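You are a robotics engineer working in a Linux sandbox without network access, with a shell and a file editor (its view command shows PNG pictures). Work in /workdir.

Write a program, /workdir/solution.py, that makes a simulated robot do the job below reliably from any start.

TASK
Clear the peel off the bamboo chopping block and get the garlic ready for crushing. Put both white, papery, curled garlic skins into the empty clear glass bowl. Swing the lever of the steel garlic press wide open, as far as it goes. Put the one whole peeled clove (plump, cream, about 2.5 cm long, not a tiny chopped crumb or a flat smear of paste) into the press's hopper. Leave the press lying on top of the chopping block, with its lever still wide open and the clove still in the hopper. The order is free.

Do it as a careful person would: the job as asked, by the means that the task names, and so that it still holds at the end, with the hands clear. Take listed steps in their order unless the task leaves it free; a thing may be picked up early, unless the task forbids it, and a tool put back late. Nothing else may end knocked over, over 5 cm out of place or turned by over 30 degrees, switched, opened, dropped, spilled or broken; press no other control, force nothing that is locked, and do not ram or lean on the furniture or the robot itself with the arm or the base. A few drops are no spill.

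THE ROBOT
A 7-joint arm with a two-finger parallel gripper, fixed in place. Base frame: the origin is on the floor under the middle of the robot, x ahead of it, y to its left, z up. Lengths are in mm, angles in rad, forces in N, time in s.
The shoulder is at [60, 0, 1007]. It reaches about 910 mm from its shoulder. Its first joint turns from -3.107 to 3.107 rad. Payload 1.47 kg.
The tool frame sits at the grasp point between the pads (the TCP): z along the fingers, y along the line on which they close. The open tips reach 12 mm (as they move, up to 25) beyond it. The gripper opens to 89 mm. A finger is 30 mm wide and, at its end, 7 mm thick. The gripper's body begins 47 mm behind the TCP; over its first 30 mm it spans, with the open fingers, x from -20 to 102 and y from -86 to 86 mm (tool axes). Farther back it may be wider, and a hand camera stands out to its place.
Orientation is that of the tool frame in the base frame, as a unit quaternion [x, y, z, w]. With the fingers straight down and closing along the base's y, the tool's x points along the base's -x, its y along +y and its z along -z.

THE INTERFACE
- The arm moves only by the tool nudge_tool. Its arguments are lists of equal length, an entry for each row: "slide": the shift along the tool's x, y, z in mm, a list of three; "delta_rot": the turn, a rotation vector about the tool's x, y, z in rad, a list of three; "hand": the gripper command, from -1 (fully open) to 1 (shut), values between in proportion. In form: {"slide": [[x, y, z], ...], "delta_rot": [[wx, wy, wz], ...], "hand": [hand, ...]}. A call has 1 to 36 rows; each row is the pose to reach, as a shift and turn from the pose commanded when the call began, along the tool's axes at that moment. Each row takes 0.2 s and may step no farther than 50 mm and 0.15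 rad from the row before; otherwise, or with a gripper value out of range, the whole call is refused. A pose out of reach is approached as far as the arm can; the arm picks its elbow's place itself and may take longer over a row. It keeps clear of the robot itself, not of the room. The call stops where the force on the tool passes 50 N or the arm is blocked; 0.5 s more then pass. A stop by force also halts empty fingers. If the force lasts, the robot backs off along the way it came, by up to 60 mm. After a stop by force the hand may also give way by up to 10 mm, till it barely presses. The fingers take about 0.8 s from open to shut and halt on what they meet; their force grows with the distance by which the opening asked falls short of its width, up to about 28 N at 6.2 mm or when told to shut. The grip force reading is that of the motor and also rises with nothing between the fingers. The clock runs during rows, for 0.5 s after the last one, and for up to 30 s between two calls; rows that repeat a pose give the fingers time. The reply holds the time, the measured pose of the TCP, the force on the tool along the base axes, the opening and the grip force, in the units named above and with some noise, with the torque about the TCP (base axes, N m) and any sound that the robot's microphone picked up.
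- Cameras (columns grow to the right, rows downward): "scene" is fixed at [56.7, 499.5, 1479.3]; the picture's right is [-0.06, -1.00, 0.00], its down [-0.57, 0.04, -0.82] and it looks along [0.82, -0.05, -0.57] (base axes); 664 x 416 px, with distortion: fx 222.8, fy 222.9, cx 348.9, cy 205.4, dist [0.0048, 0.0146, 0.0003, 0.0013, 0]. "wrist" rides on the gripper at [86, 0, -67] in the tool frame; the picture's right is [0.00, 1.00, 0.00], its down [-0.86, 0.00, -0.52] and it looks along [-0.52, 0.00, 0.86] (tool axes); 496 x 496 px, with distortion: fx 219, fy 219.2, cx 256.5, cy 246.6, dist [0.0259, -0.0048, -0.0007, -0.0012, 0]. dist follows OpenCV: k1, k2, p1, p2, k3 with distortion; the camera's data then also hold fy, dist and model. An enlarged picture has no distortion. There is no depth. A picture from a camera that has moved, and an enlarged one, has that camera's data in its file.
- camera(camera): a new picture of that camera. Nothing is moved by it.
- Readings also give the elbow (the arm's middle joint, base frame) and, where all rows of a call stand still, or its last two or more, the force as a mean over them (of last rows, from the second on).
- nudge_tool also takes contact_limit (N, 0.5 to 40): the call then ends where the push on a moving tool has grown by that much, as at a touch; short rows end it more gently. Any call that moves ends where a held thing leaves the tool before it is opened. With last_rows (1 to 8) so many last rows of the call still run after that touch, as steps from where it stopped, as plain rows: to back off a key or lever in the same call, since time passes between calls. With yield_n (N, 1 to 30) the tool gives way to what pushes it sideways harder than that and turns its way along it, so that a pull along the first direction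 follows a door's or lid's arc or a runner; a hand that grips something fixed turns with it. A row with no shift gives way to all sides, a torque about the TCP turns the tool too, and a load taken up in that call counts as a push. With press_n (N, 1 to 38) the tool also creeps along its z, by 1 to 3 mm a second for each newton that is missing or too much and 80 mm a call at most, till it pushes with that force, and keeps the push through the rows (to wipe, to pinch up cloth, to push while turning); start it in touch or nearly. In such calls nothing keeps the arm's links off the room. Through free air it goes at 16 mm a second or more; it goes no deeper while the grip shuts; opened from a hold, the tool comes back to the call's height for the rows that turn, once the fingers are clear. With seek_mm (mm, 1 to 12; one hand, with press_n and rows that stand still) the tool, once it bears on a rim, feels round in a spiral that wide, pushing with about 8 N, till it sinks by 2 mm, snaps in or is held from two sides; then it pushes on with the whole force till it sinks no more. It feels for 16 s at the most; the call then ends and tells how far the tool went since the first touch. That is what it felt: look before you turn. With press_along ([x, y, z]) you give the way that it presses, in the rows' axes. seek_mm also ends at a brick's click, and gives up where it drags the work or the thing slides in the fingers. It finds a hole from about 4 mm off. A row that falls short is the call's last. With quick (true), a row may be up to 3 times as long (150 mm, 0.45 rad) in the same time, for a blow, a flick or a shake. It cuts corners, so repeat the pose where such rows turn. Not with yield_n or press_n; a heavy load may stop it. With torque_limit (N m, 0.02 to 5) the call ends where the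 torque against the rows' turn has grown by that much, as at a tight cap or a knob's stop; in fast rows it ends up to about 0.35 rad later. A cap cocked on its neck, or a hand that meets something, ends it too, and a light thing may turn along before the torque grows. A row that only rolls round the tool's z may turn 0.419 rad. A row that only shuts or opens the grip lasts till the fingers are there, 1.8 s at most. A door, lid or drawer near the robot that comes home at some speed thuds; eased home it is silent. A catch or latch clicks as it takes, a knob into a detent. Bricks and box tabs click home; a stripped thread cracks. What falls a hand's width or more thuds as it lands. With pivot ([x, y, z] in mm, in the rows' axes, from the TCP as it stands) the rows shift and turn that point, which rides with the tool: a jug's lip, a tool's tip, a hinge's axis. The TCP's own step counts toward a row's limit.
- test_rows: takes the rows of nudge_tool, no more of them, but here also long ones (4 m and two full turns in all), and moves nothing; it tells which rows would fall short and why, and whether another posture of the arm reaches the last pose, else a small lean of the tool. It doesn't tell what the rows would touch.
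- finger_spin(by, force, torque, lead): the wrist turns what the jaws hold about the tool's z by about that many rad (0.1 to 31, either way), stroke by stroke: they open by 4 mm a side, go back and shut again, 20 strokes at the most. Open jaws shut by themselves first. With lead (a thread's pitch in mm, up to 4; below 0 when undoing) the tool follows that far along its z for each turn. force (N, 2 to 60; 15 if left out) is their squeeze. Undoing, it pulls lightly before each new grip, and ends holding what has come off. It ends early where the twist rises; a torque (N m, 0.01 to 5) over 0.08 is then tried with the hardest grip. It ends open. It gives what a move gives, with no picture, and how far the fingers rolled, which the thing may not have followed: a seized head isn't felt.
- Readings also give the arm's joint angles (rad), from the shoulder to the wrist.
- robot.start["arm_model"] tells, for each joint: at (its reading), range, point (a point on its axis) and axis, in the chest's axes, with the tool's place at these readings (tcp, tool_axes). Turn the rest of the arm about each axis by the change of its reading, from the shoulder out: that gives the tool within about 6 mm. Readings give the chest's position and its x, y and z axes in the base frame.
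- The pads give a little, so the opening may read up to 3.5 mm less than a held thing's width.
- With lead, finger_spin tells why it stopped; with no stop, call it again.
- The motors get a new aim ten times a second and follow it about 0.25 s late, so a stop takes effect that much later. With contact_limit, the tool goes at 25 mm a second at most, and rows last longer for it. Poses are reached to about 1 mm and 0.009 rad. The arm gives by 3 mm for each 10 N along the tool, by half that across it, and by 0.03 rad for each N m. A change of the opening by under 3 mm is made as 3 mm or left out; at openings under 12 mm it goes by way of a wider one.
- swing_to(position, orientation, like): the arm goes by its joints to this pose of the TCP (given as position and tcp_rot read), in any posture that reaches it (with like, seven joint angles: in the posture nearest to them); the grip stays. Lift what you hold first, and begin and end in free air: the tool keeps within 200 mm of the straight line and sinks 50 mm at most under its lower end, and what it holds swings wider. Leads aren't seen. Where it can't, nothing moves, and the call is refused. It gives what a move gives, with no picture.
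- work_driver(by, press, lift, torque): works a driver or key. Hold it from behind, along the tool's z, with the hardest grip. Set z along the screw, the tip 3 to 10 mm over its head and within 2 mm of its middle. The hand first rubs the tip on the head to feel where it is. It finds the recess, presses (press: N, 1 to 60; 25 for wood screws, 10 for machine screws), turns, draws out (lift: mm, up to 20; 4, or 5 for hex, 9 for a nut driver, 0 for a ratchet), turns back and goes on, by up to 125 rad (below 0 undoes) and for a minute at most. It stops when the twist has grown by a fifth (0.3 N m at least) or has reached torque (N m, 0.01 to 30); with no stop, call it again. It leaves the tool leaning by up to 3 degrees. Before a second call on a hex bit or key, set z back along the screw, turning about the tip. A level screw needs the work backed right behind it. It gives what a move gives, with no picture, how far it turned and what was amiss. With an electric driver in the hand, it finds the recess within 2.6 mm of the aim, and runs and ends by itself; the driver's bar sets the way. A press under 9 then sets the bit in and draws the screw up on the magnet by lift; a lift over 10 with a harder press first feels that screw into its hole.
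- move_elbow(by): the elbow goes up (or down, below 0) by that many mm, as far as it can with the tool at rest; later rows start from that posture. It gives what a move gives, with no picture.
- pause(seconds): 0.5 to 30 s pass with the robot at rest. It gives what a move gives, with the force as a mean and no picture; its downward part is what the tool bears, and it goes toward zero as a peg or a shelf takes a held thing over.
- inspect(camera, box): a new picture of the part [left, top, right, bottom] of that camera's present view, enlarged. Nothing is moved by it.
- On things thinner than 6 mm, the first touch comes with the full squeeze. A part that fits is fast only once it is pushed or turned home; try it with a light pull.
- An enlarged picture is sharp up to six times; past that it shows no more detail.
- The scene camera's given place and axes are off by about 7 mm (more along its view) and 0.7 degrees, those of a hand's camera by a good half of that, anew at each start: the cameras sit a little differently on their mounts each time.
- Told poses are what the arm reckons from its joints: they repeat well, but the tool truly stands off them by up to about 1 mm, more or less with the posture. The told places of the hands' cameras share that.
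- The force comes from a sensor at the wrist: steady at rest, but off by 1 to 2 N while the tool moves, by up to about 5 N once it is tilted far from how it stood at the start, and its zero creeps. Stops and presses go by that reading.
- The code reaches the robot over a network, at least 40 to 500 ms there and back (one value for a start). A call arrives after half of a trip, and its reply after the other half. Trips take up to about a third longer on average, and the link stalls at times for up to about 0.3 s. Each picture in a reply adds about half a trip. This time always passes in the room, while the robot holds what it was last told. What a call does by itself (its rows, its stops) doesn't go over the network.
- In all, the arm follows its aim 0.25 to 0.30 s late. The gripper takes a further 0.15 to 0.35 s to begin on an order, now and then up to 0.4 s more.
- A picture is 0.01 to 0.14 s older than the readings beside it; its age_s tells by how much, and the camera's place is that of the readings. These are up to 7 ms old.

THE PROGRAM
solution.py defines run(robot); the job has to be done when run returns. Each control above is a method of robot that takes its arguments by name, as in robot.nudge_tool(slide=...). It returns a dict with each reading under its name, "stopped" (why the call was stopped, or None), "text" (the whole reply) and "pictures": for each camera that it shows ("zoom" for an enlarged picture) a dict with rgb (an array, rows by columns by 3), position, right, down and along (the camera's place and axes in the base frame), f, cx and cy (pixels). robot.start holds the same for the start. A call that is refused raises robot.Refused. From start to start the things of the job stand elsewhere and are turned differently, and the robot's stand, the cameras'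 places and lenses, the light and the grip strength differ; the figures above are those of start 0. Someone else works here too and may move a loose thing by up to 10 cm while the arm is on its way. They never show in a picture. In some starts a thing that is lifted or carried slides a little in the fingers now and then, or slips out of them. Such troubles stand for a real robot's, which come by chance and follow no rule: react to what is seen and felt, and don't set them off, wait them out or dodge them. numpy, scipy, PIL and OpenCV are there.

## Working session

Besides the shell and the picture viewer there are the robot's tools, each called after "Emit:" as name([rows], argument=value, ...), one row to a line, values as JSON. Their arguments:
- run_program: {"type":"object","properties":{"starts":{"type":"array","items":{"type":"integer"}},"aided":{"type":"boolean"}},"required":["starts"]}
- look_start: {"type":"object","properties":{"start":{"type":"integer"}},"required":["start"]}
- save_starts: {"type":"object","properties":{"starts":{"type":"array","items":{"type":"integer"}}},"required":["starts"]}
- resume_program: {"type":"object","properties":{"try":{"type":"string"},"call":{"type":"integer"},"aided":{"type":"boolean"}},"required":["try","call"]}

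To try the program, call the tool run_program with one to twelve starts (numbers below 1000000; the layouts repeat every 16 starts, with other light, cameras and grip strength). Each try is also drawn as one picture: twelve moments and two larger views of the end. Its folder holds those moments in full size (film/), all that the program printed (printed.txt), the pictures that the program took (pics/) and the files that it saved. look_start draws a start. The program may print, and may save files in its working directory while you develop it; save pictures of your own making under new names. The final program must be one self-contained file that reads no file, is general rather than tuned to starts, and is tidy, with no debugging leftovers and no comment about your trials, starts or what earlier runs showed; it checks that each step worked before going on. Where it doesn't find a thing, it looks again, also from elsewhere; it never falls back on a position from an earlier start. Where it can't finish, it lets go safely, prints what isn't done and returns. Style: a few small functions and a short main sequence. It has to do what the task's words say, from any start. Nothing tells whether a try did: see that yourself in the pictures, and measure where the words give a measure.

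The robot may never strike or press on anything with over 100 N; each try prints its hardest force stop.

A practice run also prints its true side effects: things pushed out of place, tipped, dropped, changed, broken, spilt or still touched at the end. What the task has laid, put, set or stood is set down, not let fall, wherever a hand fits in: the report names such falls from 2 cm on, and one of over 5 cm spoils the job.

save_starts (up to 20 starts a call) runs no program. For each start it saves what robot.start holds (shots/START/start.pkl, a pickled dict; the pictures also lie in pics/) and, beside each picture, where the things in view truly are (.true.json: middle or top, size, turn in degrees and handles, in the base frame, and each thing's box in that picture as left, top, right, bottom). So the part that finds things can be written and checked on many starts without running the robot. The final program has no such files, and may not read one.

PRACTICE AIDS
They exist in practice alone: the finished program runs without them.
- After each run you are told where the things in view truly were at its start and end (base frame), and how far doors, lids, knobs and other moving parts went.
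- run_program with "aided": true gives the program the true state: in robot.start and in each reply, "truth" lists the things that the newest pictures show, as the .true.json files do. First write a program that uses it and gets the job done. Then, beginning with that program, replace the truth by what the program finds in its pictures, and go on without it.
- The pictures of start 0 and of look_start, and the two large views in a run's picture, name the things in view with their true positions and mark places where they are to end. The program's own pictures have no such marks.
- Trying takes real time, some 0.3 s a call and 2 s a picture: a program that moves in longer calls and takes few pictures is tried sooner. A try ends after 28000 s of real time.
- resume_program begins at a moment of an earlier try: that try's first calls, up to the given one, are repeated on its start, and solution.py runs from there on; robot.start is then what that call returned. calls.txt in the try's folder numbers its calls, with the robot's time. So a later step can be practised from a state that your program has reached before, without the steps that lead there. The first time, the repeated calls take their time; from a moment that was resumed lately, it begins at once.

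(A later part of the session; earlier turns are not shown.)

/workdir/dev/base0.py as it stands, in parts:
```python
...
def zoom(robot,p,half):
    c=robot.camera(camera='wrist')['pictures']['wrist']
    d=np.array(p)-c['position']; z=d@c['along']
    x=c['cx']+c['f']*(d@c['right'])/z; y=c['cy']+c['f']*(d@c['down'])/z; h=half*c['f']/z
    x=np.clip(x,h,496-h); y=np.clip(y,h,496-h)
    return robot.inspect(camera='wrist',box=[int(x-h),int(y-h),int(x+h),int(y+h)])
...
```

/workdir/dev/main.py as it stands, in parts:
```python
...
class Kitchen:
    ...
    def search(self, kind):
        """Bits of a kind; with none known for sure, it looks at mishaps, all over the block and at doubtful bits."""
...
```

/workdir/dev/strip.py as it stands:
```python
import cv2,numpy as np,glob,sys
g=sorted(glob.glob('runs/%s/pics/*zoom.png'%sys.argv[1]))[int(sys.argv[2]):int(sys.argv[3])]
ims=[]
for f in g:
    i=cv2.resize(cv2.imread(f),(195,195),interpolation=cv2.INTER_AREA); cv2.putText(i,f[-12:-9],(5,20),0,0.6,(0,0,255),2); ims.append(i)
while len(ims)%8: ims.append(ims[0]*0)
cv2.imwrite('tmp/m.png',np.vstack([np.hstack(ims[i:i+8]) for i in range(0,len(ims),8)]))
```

Emit:
run_program(starts=[3032,3033,3034,3035,3036,3037,3038,3039])

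```text
start 3032: the program ran to its end; ended at 335 s after 185 calls; force stops 0; side effects: none; picture: runs/064_start3032/film.png
truly, at the start (base frame, mm): garlic skin middle [742.0, 164.0, 929.0], turned 16.0 degrees; glass scraps bowl middle [770.0, -50.0, 913.0], turned -90.0 degrees; garlic skin middle [754.0, 128.0, 931.0], turned 110.0 degrees; garlic press lever middle [600.0, -207.0, 916.0], turned to -0.0 degrees (shut 0.0, open 140.0); peeled garlic clove middle [668.0, 274.0, 930.0], turned -90.0 degrees; garlic press hopper top [600.0, -149.0, 885.0], turned -90.0 degrees; garlic press middle [600.0, -212.0, 901.0], turned -90.0 degrees; chopping block top top [668.0, 274.0, 923.0], turned -90.0 degrees
truly, at the end (base frame, mm): garlic skin middle [754.0, -50.0, 891.0], turned 13.0 degrees; glass scraps bowl middle [770.0, -50.0, 913.0], turned -90.0 degrees; garlic skin middle [790.0, -53.0, 893.0], turned -171.0 degrees; garlic press lever middle [616.0, 20.0, 1012.0], turned to 140.0 degrees (shut 0.0, open 140.0); peeled garlic clove middle [605.0, 111.0, 935.0], turned 56.0 degrees; garlic press hopper top [601.0, 107.0, 927.0], turned 99.0 degrees; garlic press middle [591.0, 169.0, 944.0], turned 99.0 degrees; chopping block top top [668.0, 274.0, 923.0], turned -90.0 degrees; crumb of garlic middle [552.0, 168.0, 925.0], turned -90.0 degrees; crumb of garlic middle [528.0, 193.0, 925.0], turned -90.0 degrees; garlic paste middle [522.0, 213.0, 925.0]; garlic paste middle [539.0, 251.0, 925.0]; garlic paste middle [510.0, 281.0, 924.0]; crumb of garlic middle [566.0, 298.0, 926.0], turned -90.0 degrees; crumb of garlic middle [554.0, 314.0, 925.0], turned -90.0 degrees; crumb of garlic middle [566.0, 333.0, 927.0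], turned -90.0 degrees
truly, parts that move: garlic press lever turns from 0 (shut) to 140 (open) degrees: -0 at the start, -0 to 140 on the way, 140 at the end; top utensil unit drawer slides from 0 (shut) to 475 (open) mm: 0 at the start, 0 to 0 on the way, 0 at the end
Done: both skins in the bowl, the press on the block, the lever wide open, the clove in the hopper.

start 3033: the program ran to its end; ended at 237 s after 142 calls; force stops 0; side effects: none; picture: runs/064_start3033/film.png
truly, at the start (base frame, mm): garlic skin middle [460.0, -26.0, 929.0], turned 38.0 degrees; glass scraps bowl middle [620.0, -150.0, 913.0], turned -90.0 degrees; garlic skin middle [628.0, 242.0, 931.0], turned -142.0 degrees; garlic press lever middle [476.0, -215.0, 916.0], turned to -0.0 degrees (shut 0.0, open 140.0); peeled garlic clove middle [517.0, 174.0, 930.0], turned -90.0 degrees; garlic press hopper top [499.0, -162.0, 885.0], turned -113.0 degrees; garlic press middle [474.0, -220.0, 901.0], turned -113.0 degrees; chopping block top top [518.0, 174.0, 923.0], turned -90.0 degrees; garlic paste middle [372.0, 113.0, 925.0]
truly, at the end (base frame, mm): glass scraps bowl middle [620.0, -150.0, 913.0], turned -90.0 degrees; garlic skin middle [645.0, -159.0, 891.0], turned -108.0 degrees; garlic press lever middle [444.0, 381.0, 1012.0], turned to 140.0 degrees (shut 0.0, open 140.0); peeled garlic clove middle [503.0, 312.0, 933.0], turned -47.0 degrees; garlic press hopper top [501.0, 313.0, 927.0], turned -50.0 degrees; garlic press middle [541.0, 265.0, 944.0], turned -50.0 degrees; chopping block top top [518.0, 174.0, 923.0], turned -90.0 degrees; crumb of garlic middle [416.0, 233.0, 927.0], turned -90.0 degrees; crumb of garlic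 middle [404.0, 214.0, 925.0], turned -90.0 degrees; crumb of garlic middle [416.0, 198.0, 926.0], turned -90.0 degrees; garlic paste middle [360.0, 181.0, 924.0]; garlic paste middle [389.0, 152.0, 925.0]; garlic paste middle [372.0, 113.0, 925.0]; crumb of garlic middle [402.0, 68.0, 925.0], turned -90.0 degrees; bamboo chopping block middle [518.0, 174.0, 901.0], turned -90.0 degrees; hob power key middle [445.0, 545.0, 885.0], slid to -0.0 (shut 0.0, open 2.0)
truly, parts that move: garlic press lever turns from 0 (shut) to 140 (open) degrees: -0 at the start, -0 to 140 on the way, 140 at the end; hob power key slides from 0 (shut) to 2 (open) mm: -0 at the start, -0 to -0 on the way, -0 at the end; minus key slides from 0 (shut) to 2 (open) mm: -0 at the start, -0 to -0 on the way, -0 at the end; plus key slides from 0 (shut) to 2 (open) mm: -0 at the start, -0 to -0 on the way, -0 at the end; front right zone key slides from 0 (shut) to 2 (open) mm: -0 at the start, -0 to -0 on the way, -0 at the end; back right zone key slides from 0 (shut) to 2 (open) mm: -0 at the start, -0 to -0 on the way, -0 at the end
Setback: what was carried slipped out.
Setback: what was carried slipped out.
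Done: both skins in the bowl, the press on the block, the lever wide open, the clove in the hopper.

start 3034: the program ran to its end; ended at 325 s after 164 calls; force stops 0; side effects: none; picture: runs/064_start3034/film.png
truly, at the start (base frame, mm): garlic skin middle [495.0, 187.0, 929.0], turned 110.0 degrees; glass scraps bowl middle [559.0, -265.0, 913.0], turned 165.0 degrees; garlic skin middle [618.0, 182.0, 931.0], turned 145.0 degrees; garlic press lever middle [376.0, -197.0, 916.0], turned to -0.0 degrees (shut 0.0, open 140.0); peeled garlic clove middle [467.0, 124.0, 930.0], turned -90.0 degrees; garlic press hopper top [419.0, -158.0, 885.0], turned -138.0 degrees; garlic press middle [372.0, -200.0, 901.0], turned -138.0 degrees; chopping block top top [468.0, 124.0, 923.0], turned -90.0 degrees; garlic paste middle [310.0, 131.0, 924.0]; garlic paste middle [339.0, 102.0, 925.0]; garlic paste middle [322.0, 63.0, 925.0]; crumb of garlic middle [366.0, 148.0, 926.0], turned -90.0 degrees; crumb of garlic middle [354.0, 164.0, 925.0], turned -90.0 degrees; crumb of garlic middle [328.0, 43.0, 925.0], turned -90.0 degrees; crumb of garlic middle [365.0, 183.0, 927.0], turned -90.0 degrees; bamboo chopping block middle [468.0, 124.0, 901.0], turned -90.0 degrees
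truly, at the end (base frame, mm): garlic skin middle [543.0, -260.0, 892.0], turned -8.0 degrees; glass scraps bowl middle [559.0, -265.0, 913.0], turned 165.0 degrees; garlic skin middle [574.0, -273.0, 893.0], turned 161.0 degrees; garlic press lever middle [325.0, 307.0, 1012.0], turned to 140.0 degrees (shut 0.0, open 140.0); peeled garlic clove middle [401.0, 267.0, 933.0], turned 143.0 degrees; garlic press hopper top [400.0, 261.0, 927.0], turned -32.0 degrees; garlic press middle [454.0, 228.0, 944.0], turned -32.0 degrees; chopping block top top [468.0, 124.0, 923.0], turned -90.0 degrees; crumb of garlic middle [354.0, 164.0, 925.0], turned -90.0 degrees; garlic paste middle [310.0, 131.0, 924.0]; crumb of garlic middle [366.0, 183.0, 927.0], turned -90.0 degrees; crumb of garlic middle [366.0, 148.0, 926.0], turned -90.0 degrees; garlic paste middle [339.0, 102.0, 925.0]; garlic paste middle [322.0, 63.0, 925.0]; crumb of garlic middle [328.0, 43.0, 925.0], turned -90.0 degrees; crumb of garlic middle [352.0, 18.0, 925.0], turned -90.0 degrees
truly, parts that move: garlic press lever turns from 0 (shut) to 140 (open) degrees: -0 at the start, -0 to 140 on the way, 140 at the end; hob power key slides from 0 (shut) to 2 (open) mm: -0 at the start, -0 to -0 on the way, -0 at the end; salt mill top turns from 0 (shut) to 360 (open) degrees: 0 at the start, 0 to 0 on the way, 0 at the end; minus key slides from 0 (shut) to 2 (open) mm: -0 at the start, -0 to -0 on the way, -0 at the end
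Setback: the press is not between the fingers.
Done: both skins in the bowl, the press on the block, the lever wide open, the clove in the hopper.

start 3035: the program ran to its end; ended at 406 s after 287 calls; force stops 0; side effects: none; picture: runs/064_start3035/film.png
truly, at the start (base frame, mm): garlic skin middle [563.0, 246.0, 929.0], turned 161.0 degrees; glass scraps bowl middle [652.0, -240.0, 913.0], turned -124.0 degrees; garlic skin middle [479.0, 128.0, 931.0], turned -48.0 degrees; garlic press lever middle [461.0, -351.0, 916.0], turned to -0.0 degrees (shut 0.0, open 140.0); peeled garlic clove middle [567.0, 174.0, 930.0], turned -90.0 degrees; garlic press hopper top [474.0, -295.0, 885.0], turned -103.0 degrees; garlic press middle [460.0, -356.0, 901.0], turned -103.0 degrees; chopping block top top [567.0, 174.0, 923.0], turned -90.0 degrees; crumb of garlic middle [428.0, 93.0, 925.0], turned -90.0 degrees; garlic paste middle [422.0, 113.0, 925.0]; garlic paste middle [439.0, 152.0, 925.0]; garlic paste middle [410.0, 181.0, 924.0]
truly, at the end (base frame, mm): garlic press lever middle [502.0, 377.0, 1012.0], turned to 140.0 degrees (shut 0.0, open 140.0); peeled garlic clove middle [549.0, 300.0, 935.0], turned -27.0 degrees; garlic press hopper top [551.0, 304.0, 927.0], turned -56.0 degrees; garlic press middle [586.0, 251.0, 944.0], turned -56.0 degrees; chopping block top top [568.0, 174.0, 923.0], turned -90.0 degrees; crumb of garlic middle [465.0, 233.0, 927.0], turned -90.0 degrees; crumb of garlic middle [454.0, 214.0, 925.0], turned -90.0 degrees; crumb of garlic middle [466.0, 198.0, 926.0], turned -90.0 degrees; garlic paste middle [410.0, 181.0, 924.0]; garlic paste middle [439.0, 152.0, 925.0]; garlic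 paste middle [422.0, 113.0, 925.0]; crumb of garlic middle [451.0, 68.0, 925.0], turned -90.0 degrees; bamboo chopping block middle [568.0, 174.0, 901.0], turned -90.0 degrees; hob power key middle [495.0, 545.0, 885.0], slid to -0.0 (shut 0.0, open 2.0); minus key middle [535.0, 545.0, 885.0], slid to -0.0 (shut 0.0, open 2.0); plus key middle [570.0, 545.0, 885.0], slid to -0.0 (shut 0.0, open 2.0)
truly, parts that move: garlic press lever turns from 0 (shut) to 140 (open) degrees: -0 at the start, -0 to 140 on the way, 140 at the end; plus key slides from 0 (shut) to 2 (open) mm: -0 at the start, -0 to -0 on the way, -0 at the end; minus key slides from 0 (shut) to 2 (open) mm: -0 at the start, -0 to -0 on the way, -0 at the end; top utensil unit drawer slides from 0 (shut) to 475 (open) mm: 0 at the start, 0 to 0 on the way, 0 at the end; dial turns from 0 (shut) to 355 (open) degrees: 0 at the start, 0 to 0 on the way, 0 at the end; second utensil unit drawer slides from 0 (shut) to 475 (open) mm: 0 at the start, 0 to 0 on the way, 0 at the end; hob power key slides from 0 (shut) to 2 (open) mm: -0 at the start, -0 to -0 on the way, -0 at the end; front right zone key slides from 0 (shut) to 2 (open) mm: -0 at the start, -0 to -0 on the way, -0 at the end
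Setback: what was carried slipped out.
Setback: the thing slid away between the fingers.
Setback: the thing slid away between the fingers.
Done: both skins in the bowl, the press on the block, the lever wide open, the clove in the hopper.

start 3036: the program ran to its end; ended at 282 s after 147 calls; force stops 0; side effects: none; picture: runs/064_start3036/film.png
truly, at the start (base frame, mm): garlic skin middle [628.0, -33.0, 929.0], turned 144.0 degrees; glass scraps bowl middle [709.0, -230.0, 913.0], turned -114.0 degrees; garlic skin middle [578.0, -1.0, 931.0], turned -89.0 degrees; garlic press lever middle [497.0, -294.0, 916.0], turned to -0.0 degrees (shut 0.0, open 140.0); peeled garlic clove middle [617.0, 174.0, 930.0], turned -90.0 degrees; garlic press hopper top [474.0, -347.0, 885.0], turned 67.0 degrees; garlic press middle [499.0, -288.0, 901.0], turned 67.0 degrees; chopping block top top [617.0, 174.0, 923.0], turned -90.0 degrees; crumb of garlic middle [478.0, 93.0, 925.0], turned -90.0 degrees; garlic paste middle [472.0, 113.0, 925.0]; garlic paste middle [489.0, 152.0, 925.0]; garlic paste middle [460.0, 181.0, 924.0]
truly, at the end (base frame, mm): garlic skin middle [724.0, -246.0, 892.0], turned -143.0 degrees; glass scraps bowl middle [709.0, -230.0, 913.0], turned -114.0 degrees; garlic skin middle [697.0, -227.0, 893.0], turned 166.0 degrees; garlic press lever middle [585.0, -7.0, 1012.0], turned to 140.0 degrees (shut 0.0, open 140.0); peeled garlic clove middle [574.0, 75.0, 936.0], turned -40.0 degrees; garlic press hopper top [571.0, 81.0, 927.0], turned 99.0 degrees; garlic press middle [561.0, 143.0, 944.0], turned 99.0 degrees; chopping block top top [618.0, 174.0, 923.0], turned -90.0 degrees; crumb of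 garlic middle [478.0, 93.0, 925.0], turned -90.0 degrees; garlic paste middle [472.0, 113.0, 925.0]; crumb of garlic middle [501.0, 68.0, 925.0], turned -90.0 degrees; garlic paste middle [489.0, 152.0, 925.0]; garlic paste middle [460.0, 181.0, 924.0]; crumb of garlic middle [516.0, 198.0, 926.0], turned -90.0 degrees; crumb of garlic middle [504.0, 214.0, 925.0], turned -90.0 degrees; crumb of garlic middle [516.0, 233.0, 927.0], turned -90.0 degrees
truly, parts that move: garlic press lever turns from 0 (shut) to 140 (open) degrees: -0 at the start, -0 to 140 on the way, 140 at the end; dial turns from 0 (shut) to 355 (open) degrees: 0 at the start, 0 to 0 on the way, 0 at the end; top utensil unit drawer slides from 0 (shut) to 475 (open) mm: 0 at the start, 0 to 0 on the way, 0 at the end
Setback: what was carried slipped out.
Done: both skins in the bowl, the press on the block, the lever wide open, the clove in the hopper.

start 3037: the program ran to its end; ended at 248 s after 151 calls; force stops 0; side effects: none; picture: runs/064_start3037/film.png
truly, at the start (base frame, mm): garlic skin middle [579.0, 380.0, 929.0], turned 29.0 degrees; glass scraps bowl middle [557.0, -56.0, 913.0], turned 93.0 degrees; garlic skin middle [518.0, 100.0, 931.0], turned -33.0 degrees; garlic press lever middle [560.0, -265.0, 917.0], turned to -0.0 degrees (shut 0.0, open 140.0); peeled garlic clove middle [518.0, 274.0, 930.0], turned -90.0 degrees; garlic press hopper top [513.0, -297.0, 885.0], turned 34.0 degrees; garlic press middle [565.0, -262.0, 901.0], turned 34.0 degrees; chopping block top top [518.0, 274.0, 923.0], turned -90.0 degrees; crumb of garlic middle [378.0, 193.0, 925.0], turned -90.0 degrees; garlic paste middle [372.0, 213.0, 925.0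]; garlic paste middle [389.0, 252.0, 925.0]; garlic paste middle [360.0, 281.0, 924.0]; crumb of garlic middle [416.0, 298.0, 926.0], turned -90.0 degrees; crumb of garlic middle [404.0, 314.0, 925.0], turned -90.0 degrees
truly, at the end (base frame, mm): garlic skin middle [578.0, -56.0, 891.0], turned 19.0 degrees; glass scraps bowl middle [557.0, -56.0, 913.0], turned 93.0 degrees; garlic skin middle [540.0, -54.0, 893.0], turned 3.0 degrees; garlic press lever middle [347.0, 482.0, 1012.0], turned to 140.0 degrees (shut 0.0, open 140.0); peeled garlic clove middle [420.0, 431.0, 933.0], turned 165.0 degrees; garlic press hopper top [418.0, 429.0, 927.0], turned -36.0 degrees; garlic press middle [469.0, 392.0, 944.0], turned -36.0 degrees; chopping block top top [518.0, 274.0, 923.0], turned -90.0 degrees; garlic paste middle [360.0, 281.0, 924.0]; crumb of garlic middle [404.0, 314.0, 925.0], turned -90.0 degrees; crumb of garlic middle [416.0, 333.0, 927.0], turned -90.0 degrees; crumb of garlic middle [416.0, 298.0, 926.0], turned -90.0 degrees; garlic paste middle [389.0, 252.0, 925.0]; garlic paste middle [372.0, 213.0, 925.0]; crumb of garlic middle [378.0, 193.0, 925.0], turned -90.0 degrees; crumb of garlic middle [402.0, 168.0, 925.0], turned -90.0 degrees
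truly, parts that move: garlic press lever turns from 0 (shut) to 140 (open) degrees: -0 at the start, -0 to 140 on the way, 140 at the end; dial turns from 0 (shut) to 355 (open) degrees: 0 at the start, 0 to 0 on the way, 0 at the end; hob power key slides from 0 (shut) to 2 (open) mm: -0 at the start, -0 to -0 on the way, -0 at the end; minus key slides from 0 (shut) to 2 (open) mm: -0 at the start, -0 to -0 on the way, -0 at the end
Done: both skins in the bowl, the press on the block, the lever wide open, the clove in the hopper.

start 3038: the program ran to its end; ended at 253 s after 150 calls; force stops 0; side effects: none; picture: runs/064_start3038/film.png
truly, at the start (base frame, mm): garlic skin middle [474.0, -37.0, 929.0], turned -147.0 degrees; glass scraps bowl middle [577.0, -188.0, 913.0], turned -88.0 degrees; garlic skin middle [623.0, 151.0, 931.0], turned 0.0 degrees; garlic press lever middle [496.0, -374.0, 917.0], turned to -0.0 degrees (shut 0.0, open 140.0); peeled garlic clove middle [517.0, 124.0, 930.0], turned -90.0 degrees; garlic press hopper top [458.0, -417.0, 885.0], turned 48.0 degrees; garlic press middle [500.0, -370.0, 901.0], turned 48.0 degrees; chopping block top top [517.0, 124.0, 923.0], turned -90.0 degrees; crumb of garlic middle [401.0, 18.0, 925.0], turned -90.0 degrees; crumb of garlic middle [378.0, 43.0, 925.0], turned -90.0 degrees; garlic paste middle [372.0, 63.0, 925.0]; garlic paste middle [389.0, 102.0, 925.0]; garlic paste middle [360.0, 131.0, 924.0]
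truly, at the end (base frame, mm): garlic skin middle [565.0, -183.0, 891.0], turned 173.0 degrees; glass scraps bowl middle [577.0, -188.0, 913.0], turned -88.0 degrees; garlic skin middle [598.0, -195.0, 893.0], turned -16.0 degrees; garlic press lever middle [471.0, 336.0, 1012.0], turned to 140.0 degrees (shut 0.0, open 140.0); peeled garlic clove middle [520.0, 264.0, 935.0], turned -19.0 degrees; garlic press hopper top [521.0, 263.0, 927.0], turned -55.0 degrees; garlic press middle [557.0, 212.0, 944.0], turned -55.0 degrees; chopping block top top [518.0, 124.0, 923.0], turned -90.0 degrees; crumb of garlic middle [415.0, 183.0, 927.0], turned -90.0 degrees; crumb of garlic middle [404.0, 164.0, 925.0], turned -90.0 degrees; crumb of garlic middle [416.0, 148.0, 926.0], turned -90.0 degrees; garlic paste middle [360.0, 131.0, 924.0]; garlic paste middle [389.0, 102.0, 925.0]; garlic paste middle [372.0, 63.0, 925.0]; crumb of garlic middle [378.0, 43.0, 925.0], turned -90.0 degrees; bamboo chopping block middle [518.0, 124.0, 901.0], turned -90.0 degrees
truly, parts that move: garlic press lever turns from 0 (shut) to 140 (open) degrees: -0 at the start, -0 to 140 on the way, 140 at the end; top utensil unit drawer slides from 0 (shut) to 475 (open) mm: 0 at the start, 0 to 0 on the way, 0 at the end; dial turns from 0 (shut) to 355 (open) degrees: 0 at the start, 0 to 0 on the way, 0 at the end; second utensil unit drawer slides from 0 (shut) to 475 (open) mm: 0 at the start, 0 to 0 on the way, 0 at the end; hob power key slides from 0 (shut) to 2 (open) mm: -0 at the start, -0 to -0 on the way, -0 at the end; minus key slides from 0 (shut) to 2 (open) mm: -0 at the start, -0 to -0 on the way, -0 at the end; plus key slides from 0 (shut) to 2 (open) mm: -0 at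 the start, -0 to -0 on the way, -0 at the end; front right zone key slides from 0 (shut) to 2 (open) mm: -0 at the start, -0 to -0 on the way, -0 at the end
Done: both skins in the bowl, the press on the block, the lever wide open, the clove in the hopper.

start 3039: the program ran to its end; ended at 254 s after 152 calls; force stops 1, the hardest at 50 N; side effects: none; picture: runs/064_start3039/film.png
truly, at the start (base frame, mm): garlic skin middle [524.0, 351.0, 929.0], turned 130.0 degrees; glass scraps bowl middle [584.0, -68.0, 913.0], turned 94.0 degrees; garlic skin middle [603.0, 240.0, 931.0], turned -80.0 degrees; garlic press lever middle [463.0, -58.0, 916.0], turned to -0.0 degrees (shut 0.0, open 140.0); peeled garlic clove middle [518.0, 274.0, 930.0], turned -90.0 degrees; garlic press hopper top [459.0, -1.0, 885.0], turned -86.0 degrees; garlic press middle [463.0, -64.0, 901.0], turned -86.0 degrees; chopping block top top [518.0, 274.0, 923.0], turned -90.0 degrees; garlic paste middle [360.0, 281.0, 924.0]; crumb of garlic middle [404.0, 314.0, 925.0], turned -90.0 degrees; crumb of garlic middle [415.0, 333.0, 927.0], turned -90.0 degrees; crumb of garlic middle [416.0, 298.0, 926.0], turned -90.0 degrees; garlic paste middle [389.0, 252.0, 925.0]; garlic paste middle [372.0, 213.0, 925.0]; bamboo chopping block middle [518.0, 274.0, 901.0], turned -90.0 degrees
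truly, at the end (base frame, mm): garlic skin middle [569.0, -68.0, 891.0], turned 17.0 degrees; glass scraps bowl middle [584.0, -68.0, 913.0], turned 94.0 degrees; garlic skin middle [606.0, -69.0, 893.0], turned -163.0 degrees; garlic press lever middle [344.0, 479.0, 1012.0], turned to 140.0 degrees (shut 0.0, open 140.0); peeled garlic clove middle [416.0, 423.0, 933.0], turned -67.0 degrees; garlic press hopper top [417.0, 428.0, 927.0], turned -35.0 degrees; garlic press middle [468.0, 391.0, 944.0], turned -35.0 degrees; chopping block top top [518.0, 274.0, 923.0], turned -90.0 degrees; garlic paste middle [360.0, 281.0, 924.0]; crumb of garlic middle [404.0, 314.0, 925.0], turned -90.0 degrees; crumb of garlic middle [416.0, 333.0, 927.0], turned -90.0 degrees; crumb of garlic middle [416.0, 298.0, 926.0], turned -90.0 degrees; garlic paste middle [389.0, 252.0, 925.0]; garlic paste middle [372.0, 213.0, 925.0]; crumb of garlic middle [402.0, 168.0, 925.0], turned -90.0 degrees; bamboo chopping block middle [518.0, 274.0, 901.0], turned -90.0 degrees
truly, parts that move: garlic press lever turns from 0 (shut) to 140 (open) degrees: -0 at the start, -0 to 140 on the way, 140 at the end; hob power key slides from 0 (shut) to 2 (open) mm: -0 at the start, -0 to -0 on the way, -0 at the end; minus key slides from 0 (shut) to 2 (open) mm: -0 at the start, -0 to -0 on the way, -0 at the end
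Done: both skins in the bowl, the press on the block, the lever wide open, the clove in the hopper.
```

```bash
cd /workdir && cat dev/ends.py; python3 dev/ends.py 064 && cp tmp/m.png tmp/ends64.png; python3 dev/strip.py 064_start3035 0 80
```

```text
import cv2,numpy as np,glob,sys,json,re
rows=[]
for run in sorted(glob.glob('runs/%s_start*'%sys.argv[1])):
    g=sorted(glob.glob(run+'/pics/*zoom.png'))
    n=[int(re.search(r'(\d+)_zoom',f).group(1)) for f in g]
    pairs=[g[i] for i in range(1,len(g)) if n[i]==n[i-1]+1]
    def kind(f):
        j=json.load(open(f[:-3]+'json')); return j
    # second of two pictures in a row: bowl count or hopper check; hopper checks come later and look from a turned hand
    im=[cv2.imread(f) for f in pairs]
    brown=[np.median(i[...,2].astype(float)/(i[...,0]+1.0))>1.35 for i in im]
    bowl=[i for i,b in zip(im,brown) if not b]; hop=[i for i,b in zip(im,brown) if b]
    t=[cv2.resize(x[-1],(260,260),interpolation=cv2.INTER_AREA) if x else np.zeros((260,260,3),np.uint8) for x in (bowl,hop)]
    cv2.putText(t[0],run[-4:],(5,20),0,0.7,(0,0,255),2)
    rows.append(np.hstack(t))
while len(rows)%3: rows.append(rows[0]*0)
cv2.imwrite('tmp/m.png',np.vstack([np.hstack(rows[i:i+3]) for i in range(0,len(rows),3)]))
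```

View /workdir/tmp/ends64.png

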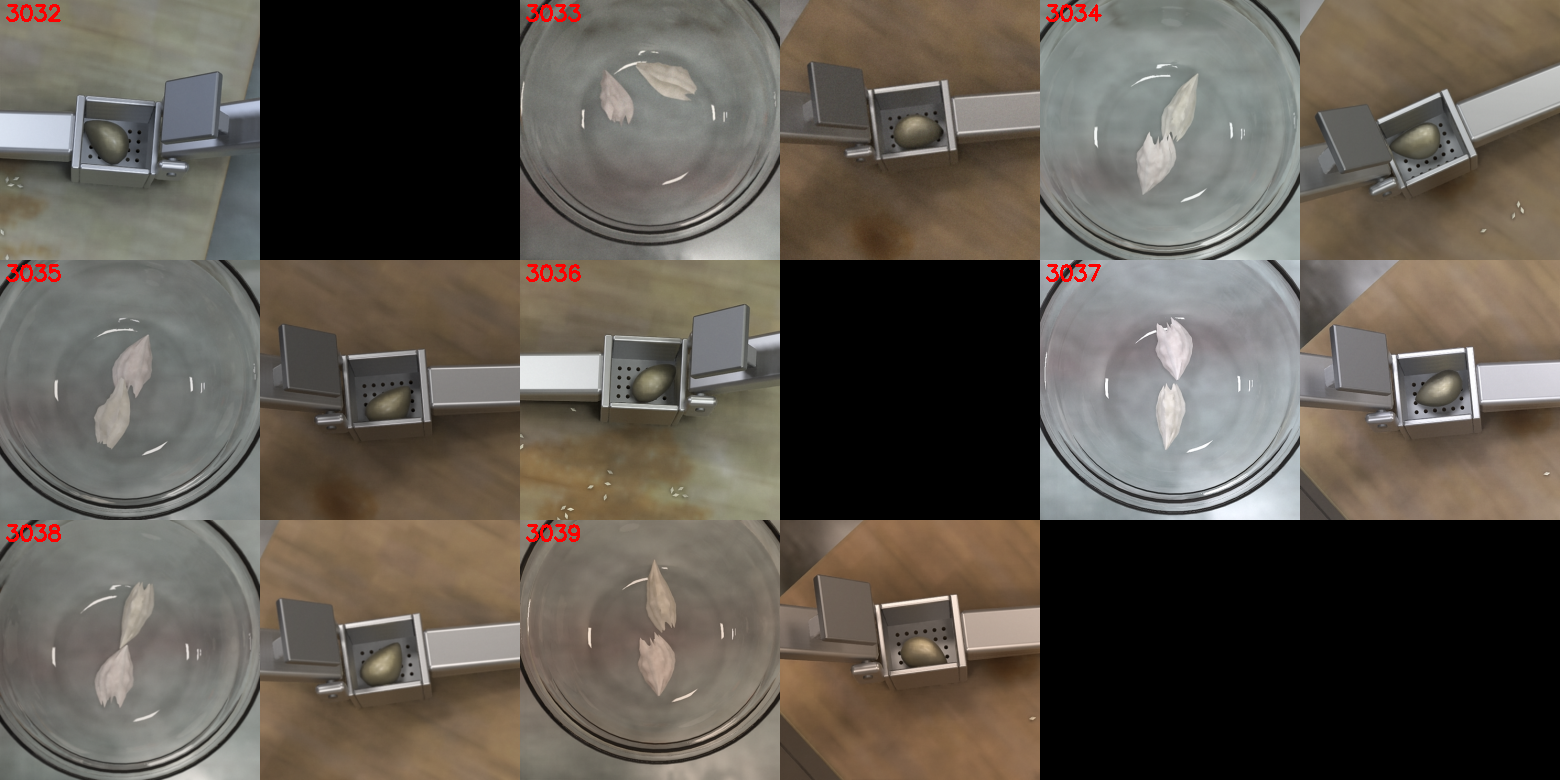

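View /workdir/tmp/m.png

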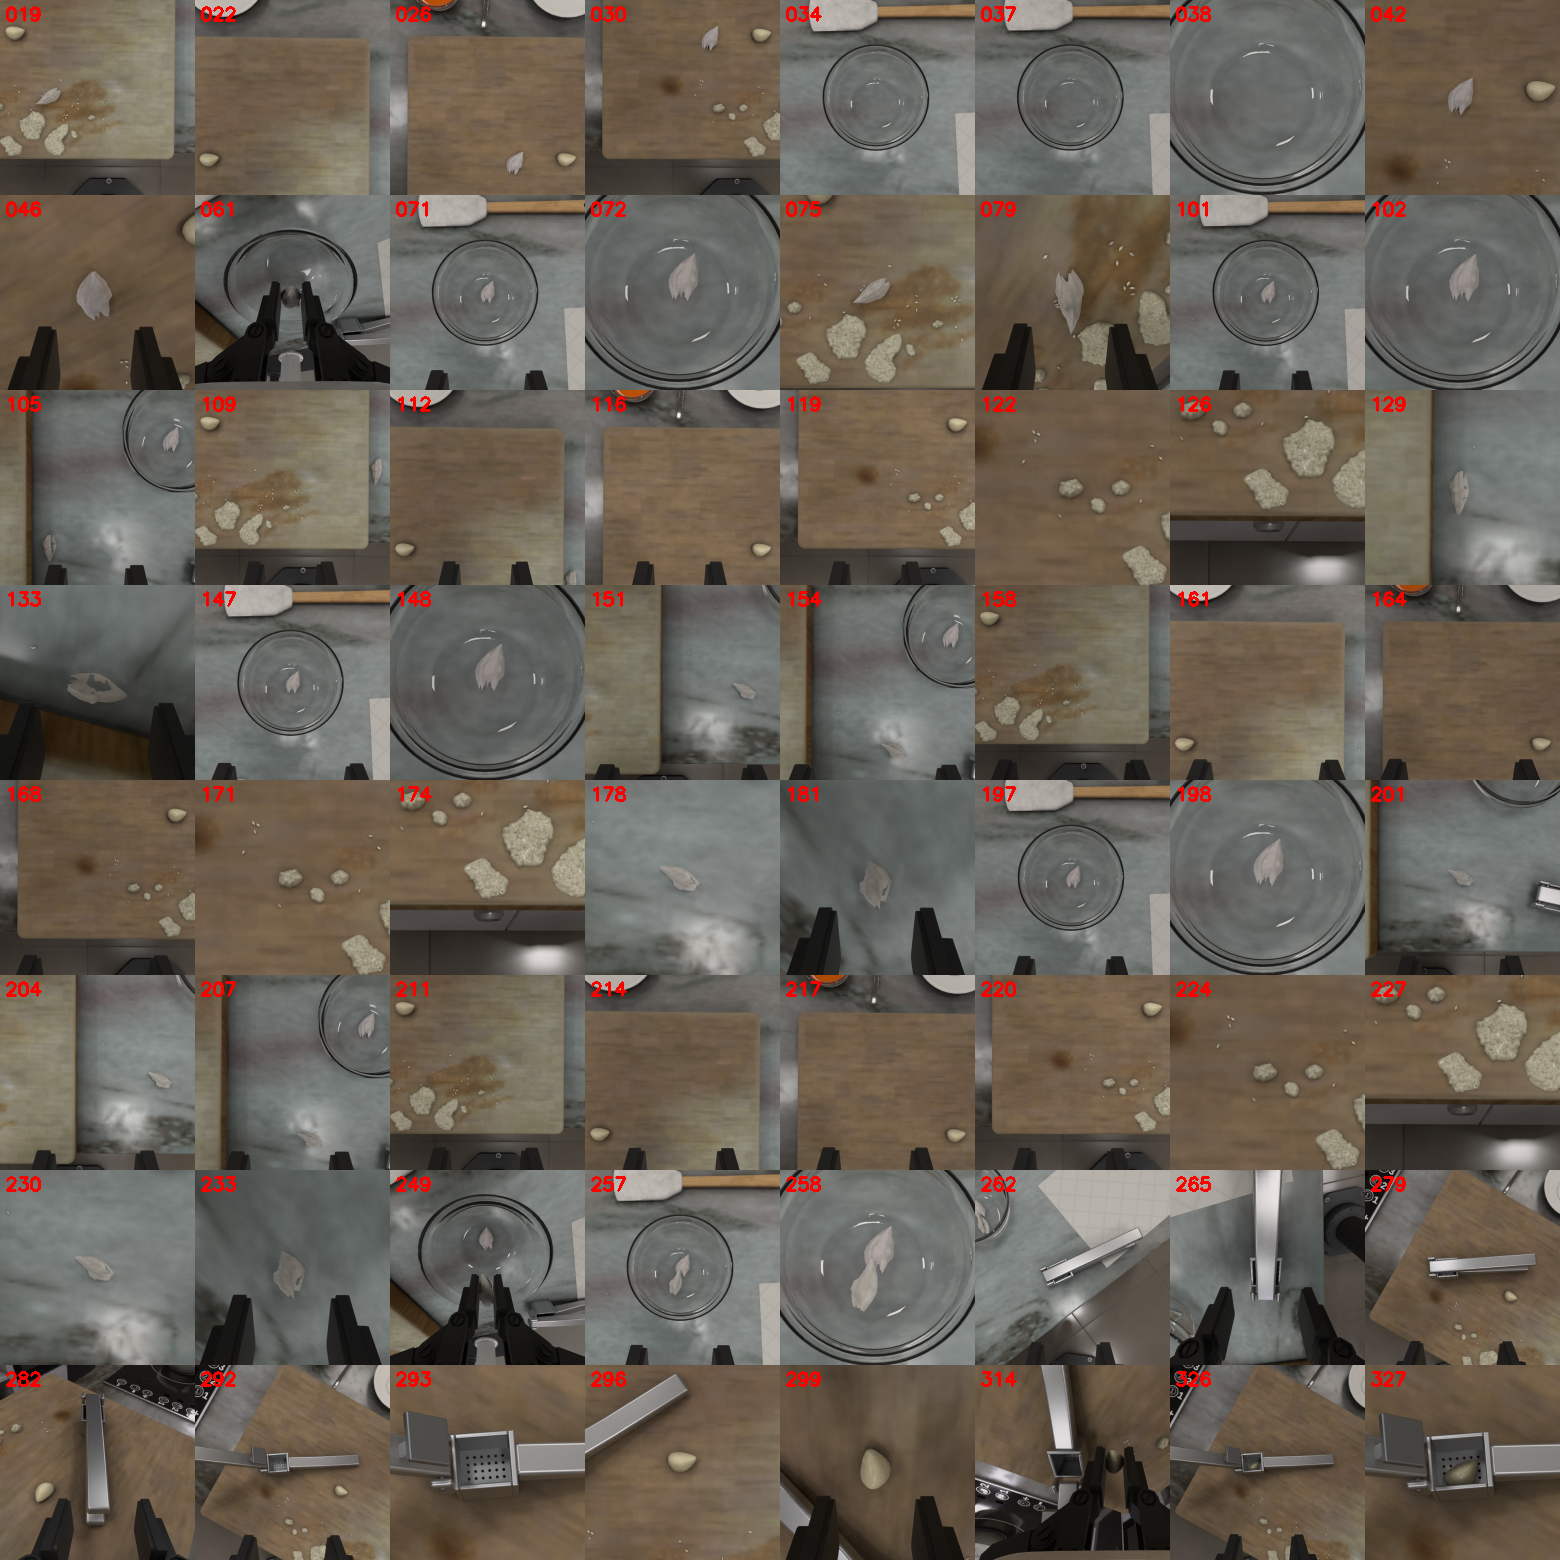

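```bash
cd /workdir && python3 - <<'EOF'
import cv2,numpy as np,glob
rows=[]
for run,a in (('064_start3033',7),('064_start3036',7),('056_start3027',7),('056_start3031',7),('064_start3034',15)):
    g=sorted(glob.glob('runs/%s/pics/*zoom.png'%run))[a:a+16 if a==7 else a+8]
    ims=[]
    for f in g:
        i=cv2.resize(cv2.imread(f),(170,170),interpolation=cv2.INTER_AREA); cv2.putText(i,run[-4:]+' '+f[-12:-9],(5,20),0,0.55,(0,0,255),2); ims.append(i)
    while len(ims)%8: ims.append(ims[0]*0)
    rows+=[np.hstack(ims[i:i+8]) for i in range(0,len(ims),8)]
cv2.imwrite('tmp/m.png',np.vstack(rows))
EOF
sed -n 33,80p runs/064_start3033/calls.txt | awk '{printf "%s:%s:%s  ", $1,$2,substr($4,1,2)}'
```

```text
33:50.2:nu  34:50.4:in  35:52.9:sw  36:54.9:nu  37:55.0:in  38:56.5:nu  39:57.9:nu  40:60.5:nu  41:61.4:nu  42:63.1:nu  43:64.8:nu  44:66.0:nu  45:67.7:nu  46:70.1:nu  47:71.8:nu  48:73.1:nu  49:74.5:nu  50:78.4:nu  51:79.9:nu  52:82.0:nu  53:84.3:sw  54:85.4:nu  55:85.5:in  56:85.8:in  57:87.6:sw  58:88.7:nu  59:88.8:in  60:90.8:sw  61:92.7:nu  62:92.9:in  63:94.2:nu  64:95.8:nu  65:98.2:nu  66:99.1:nu  67:100.6:nu  68:102.1:nu  69:103.4:nu  70:105.1:nu  71:106.4:nu  72:107.9:nu  73:110.2:nu  74:112.3:nu  75:114.0:nu  76:116.3:sw  77:117.4:nu  78:117.6:in  79:117.9:in  80:124.4:nu  
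```

View /workdir/tmp/m.png

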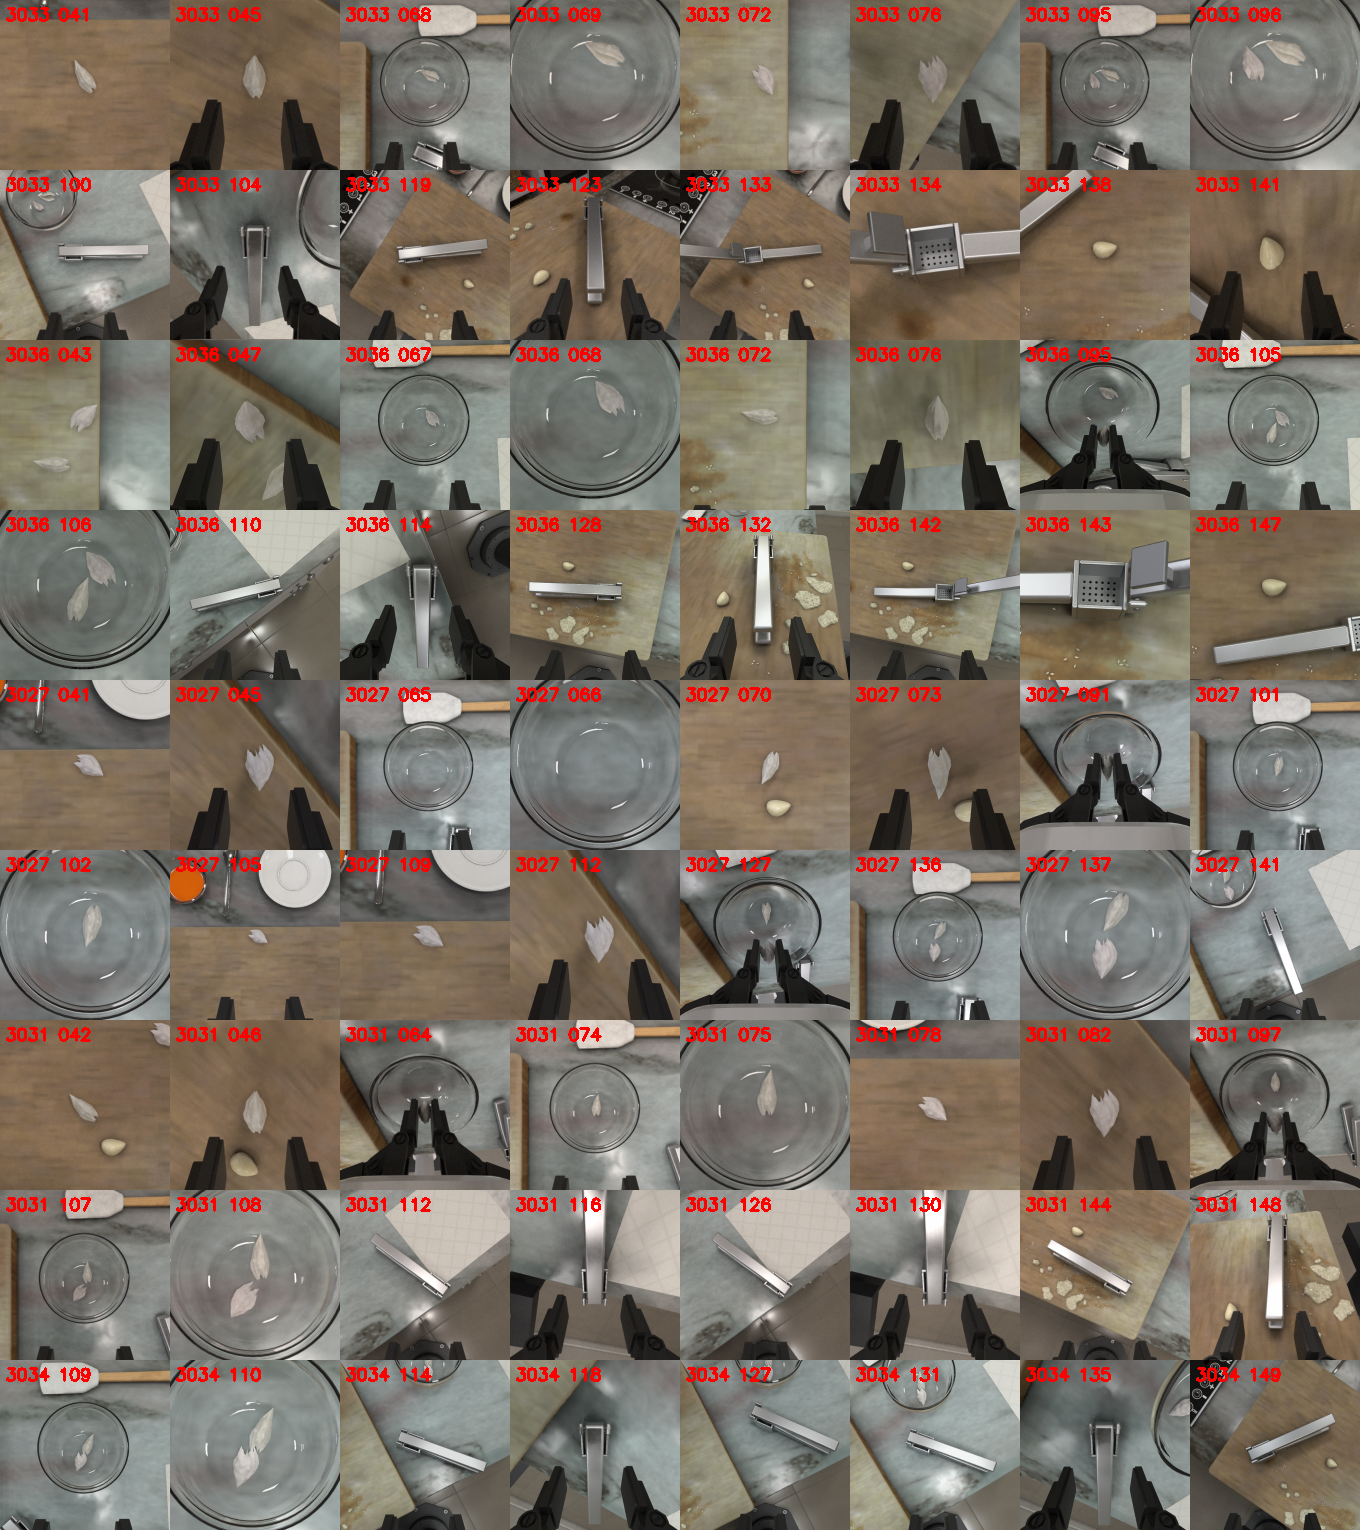

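```bash
cd /workdir && python3 - <<'EOF'
import glob,re
import numpy as np
n=0
for f in sorted(glob.glob('runs/0[3-5]*/log.txt')):
    bowl=None; inlay=False; start=None
    L=open(f).read().split('\n')
    for i,l in enumerate(L):
        m=re.match(r'\s*bowl \[(.*?)\]',l)
        if m: bowl=np.array(m[1].split(),float); inlay=False
        m=re.match(r'\s*lower \S+ \[(.*?)\]',l)
        if m and not inlay: start=np.array(m[1].split(),float)
        if 'lay_in_bowl' in l: inlay=True; n+=1
        m=re.search(r'STOP row (\d+): the held thing.*\[(.*?)\] (\S+) (\S+)',l)
        if m and inlay:
            p=np.array(m[2].split(),float)
            print(f[5:-8],'row',m[1],'z tips',p[2]-25,'from start',round(np.hypot(*(p-start)[:2])),'to bowl',round(np.hypot(*(p-bowl)[:2])),'open',m[3],m[4],'|',L[i+1].strip()[:50])
print(n)
EOF
```

```text
034_start2000 row 2 z tips 936.0 from start 0 to bowl 291 open 16.1 0.1 | Setback: what was carried slipped out.
034_start2007 row 5 z tips 913.0 from start 295 to bowl 13 open 16.3 0.1 | lower 27.2 [610.2 -72.9 913.4] lean 0.2 q7 -0.051 
035_start2012 row 15 z tips 890.0 from start 222 to bowl 14 open 15.6 0.3 | lower 4.9 [ 723.7 -234.9  890. ] lean 1.0 q7 0.002
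035_start2019 row 12 z tips 956.0 from start 282 to bowl 134 open 14.5 0.0 | Setback: what was carried slipped out.
035_start2019 row 4 z tips 927.0 from start 374 to bowl 14 open 8.8 0.0 | lower 40.0 [ 639.7 -134.4  926.9] lean 0.1 q7 -0.0
036_start2028 row 5 z tips 913.0 from start 219 to bowl 13 open 13.4 0.0 | lower 27.6 [ 719.2 -235.2  913.1] lean 1.4 q7 0.00
036_start2032 row 5 z tips 954.0 from start 94 to bowl 191 open 15.7 0.1 | Setback: what was carried slipped out.
036_start2032 row 11 z tips 890.0 from start 216 to bowl 13 open 16.5 0.2 | lower 5.2 [695.2 -82.9 890.4] lean 0.2 q7 0.003 op
037_start2029 row 9 z tips 954.0 from start 195 to bowl 243 open 16.4 0.2 | Setback: what was carried slipped out.
038_start2033 row 8 z tips 953.0 from start 184 to bowl 209 open 9.1 0.1 | Setback: what was carried slipped out.
038_start2033 row 2 z tips 894.0 from start 1 to bowl 113 open 14.0 0.0 | Setback: what was carried slipped out.
039_start2022 row 5 z tips 954.0 from start 82 to bowl 203 open 9.6 0.0 | Setback: what was carried slipped out.
039_start2024 row 3 z tips 949.0 from start 2 to bowl 215 open 12.8 0.1 | Setback: what was carried slipped out.
039_start2029 row 4 z tips 908.0 from start 0 to bowl 122 open 30.0 0.1 | Setback: what was carried slipped out.
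040_start2039 row 4 z tips 925.0 from start 294 to bowl 13 open 15.1 0.1 | lower 39.9 [583.3 -69.9 925.1] lean 0.3 q7 -0.037 
040_start2044 row 11 z tips 893.0 from start 220 to bowl 13 open 14.4 2.3 | lower 7.0 [ 721.1 -235.4  892.7] lean 0.6 q7 0.003
040_start2046 row 10 z tips 955.0 from start 242 to bowl 102 open 9.9 0.1 | Setback: what was carried slipped out.
053_start2024 row 4 z tips 903.0 from start 393 to bowl 14 open 16.5 0.1 | lower 18.4 [756.2 -47.8 903.4] lean 0.7 q7 -0.047 
057_start3026 row 3 z tips 906.0 from start 238 to bowl 13 open 13.7 0.0 | FORCE [ 0.3 -0.3  0.1] ['clear_skins', 'lay_in_bow
180
```

```bash
cd /workdir && cat > solution.py <<'EOF'
def run(robot):
    print({k: v for k, v in robot.start.items() if k in ("time_s", "stopped", "position", "opening", "gripper_force")})
EOF
sed -n 36,58p runs/064_start3036/calls.txt | awk '{printf "%s:%s:%s  ", $1,$2,substr($4,1,2)}'
```

```text
36:63.0:nu  37:63.3:in  38:65.2:nu  39:66.7:nu  40:69.4:nu  41:70.4:nu  42:72.3:nu  43:74.2:nu  44:75.7:nu  45:77.6:nu  46:79.0:nu  47:80.7:nu  48:83.6:nu  49:85.4:nu  50:87.3:nu  51:89.4:sw  52:90.7:nu  53:91.0:in  54:91.5:in  55:94.3:sw  56:96.3:nu  57:96.7:in  58:99.6:sw  
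```

Emit:
resume_program(try="064_start3033", call=50)

```text
start 3033: the program ran to its end; ended at 79 s after 0 calls; force stops 0; side effects: garlic press lever was not taken as far as it goes; picture: runs/065_start3033/film.png
truly, at the start (base frame, mm): garlic skin middle [460.0, -26.0, 929.0], turned 38.0 degrees; glass scraps bowl middle [620.0, -150.0, 913.0], turned -90.0 degrees; garlic skin middle [628.0, 242.0, 931.0], turned -142.0 degrees; garlic press lever middle [476.0, -215.0, 916.0], turned to -0.0 degrees (shut 0.0, open 140.0); peeled garlic clove middle [517.0, 174.0, 930.0], turned -90.0 degrees; garlic press hopper top [499.0, -162.0, 885.0], turned -113.0 degrees; garlic press middle [474.0, -220.0, 901.0], turned -113.0 degrees; chopping block top top [518.0, 174.0, 923.0], turned -90.0 degrees; garlic paste middle [372.0, 113.0, 925.0]
truly, at the end (base frame, mm): garlic skin middle [460.0, -26.0, 929.0], turned 38.0 degrees; glass scraps bowl middle [620.0, -150.0, 913.0], turned -90.0 degrees; garlic skin middle [645.0, -159.0, 891.0], turned -108.0 degrees; garlic press lever middle [476.0, -215.0, 916.0], turned to -0.0 degrees (shut 0.0, open 140.0); peeled garlic clove middle [517.0, 174.0, 930.0], turned -90.0 degrees; garlic press hopper top [499.0, -162.0, 885.0], turned -113.0 degrees; garlic press middle [474.0, -220.0, 901.0], turned -113.0 degrees; chopping block top top [518.0, 174.0, 923.0], turned -90.0 degrees; silicone spatula middle [745.0, -270.0, 886.0], turned 91.0 degrees; egg middle [904.0, -8.0, 904.0], turned -100.0 degrees; bamboo chopping block middle [518.0, 174.0, 901.0], turned -90.0 degrees; ramekin middle [810.0, -435.0, 903.0], turned -90.0 degrees; egg dish middle [935.0,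 10.0, 894.0], turned -90.0 degrees; saucer middle [795.0, 165.0, 890.0], turned -90.0 degrees; garlic paste middle [372.0, 113.0, 925.0]; egg middle [970.0, -9.0, 904.0], turned -103.0 degrees
truly, parts that move: garlic press lever turns from 0 (shut) to 140 (open) degrees: -0 at the start, -0 to -0 on the way, -0 at the end; front right zone key slides from 0 (shut) to 2 (open) mm: -0 at the start, -0 to -0 on the way, -0 at the end
{'stopped': 'stopped in row 16: the held thing left the tool; the commanded pose is now the measured one', 'time_s': 78.4, 'position': [630.5, -142.8, 981.4], 'opening': 8.7, 'gripper_force': 0.0}
```

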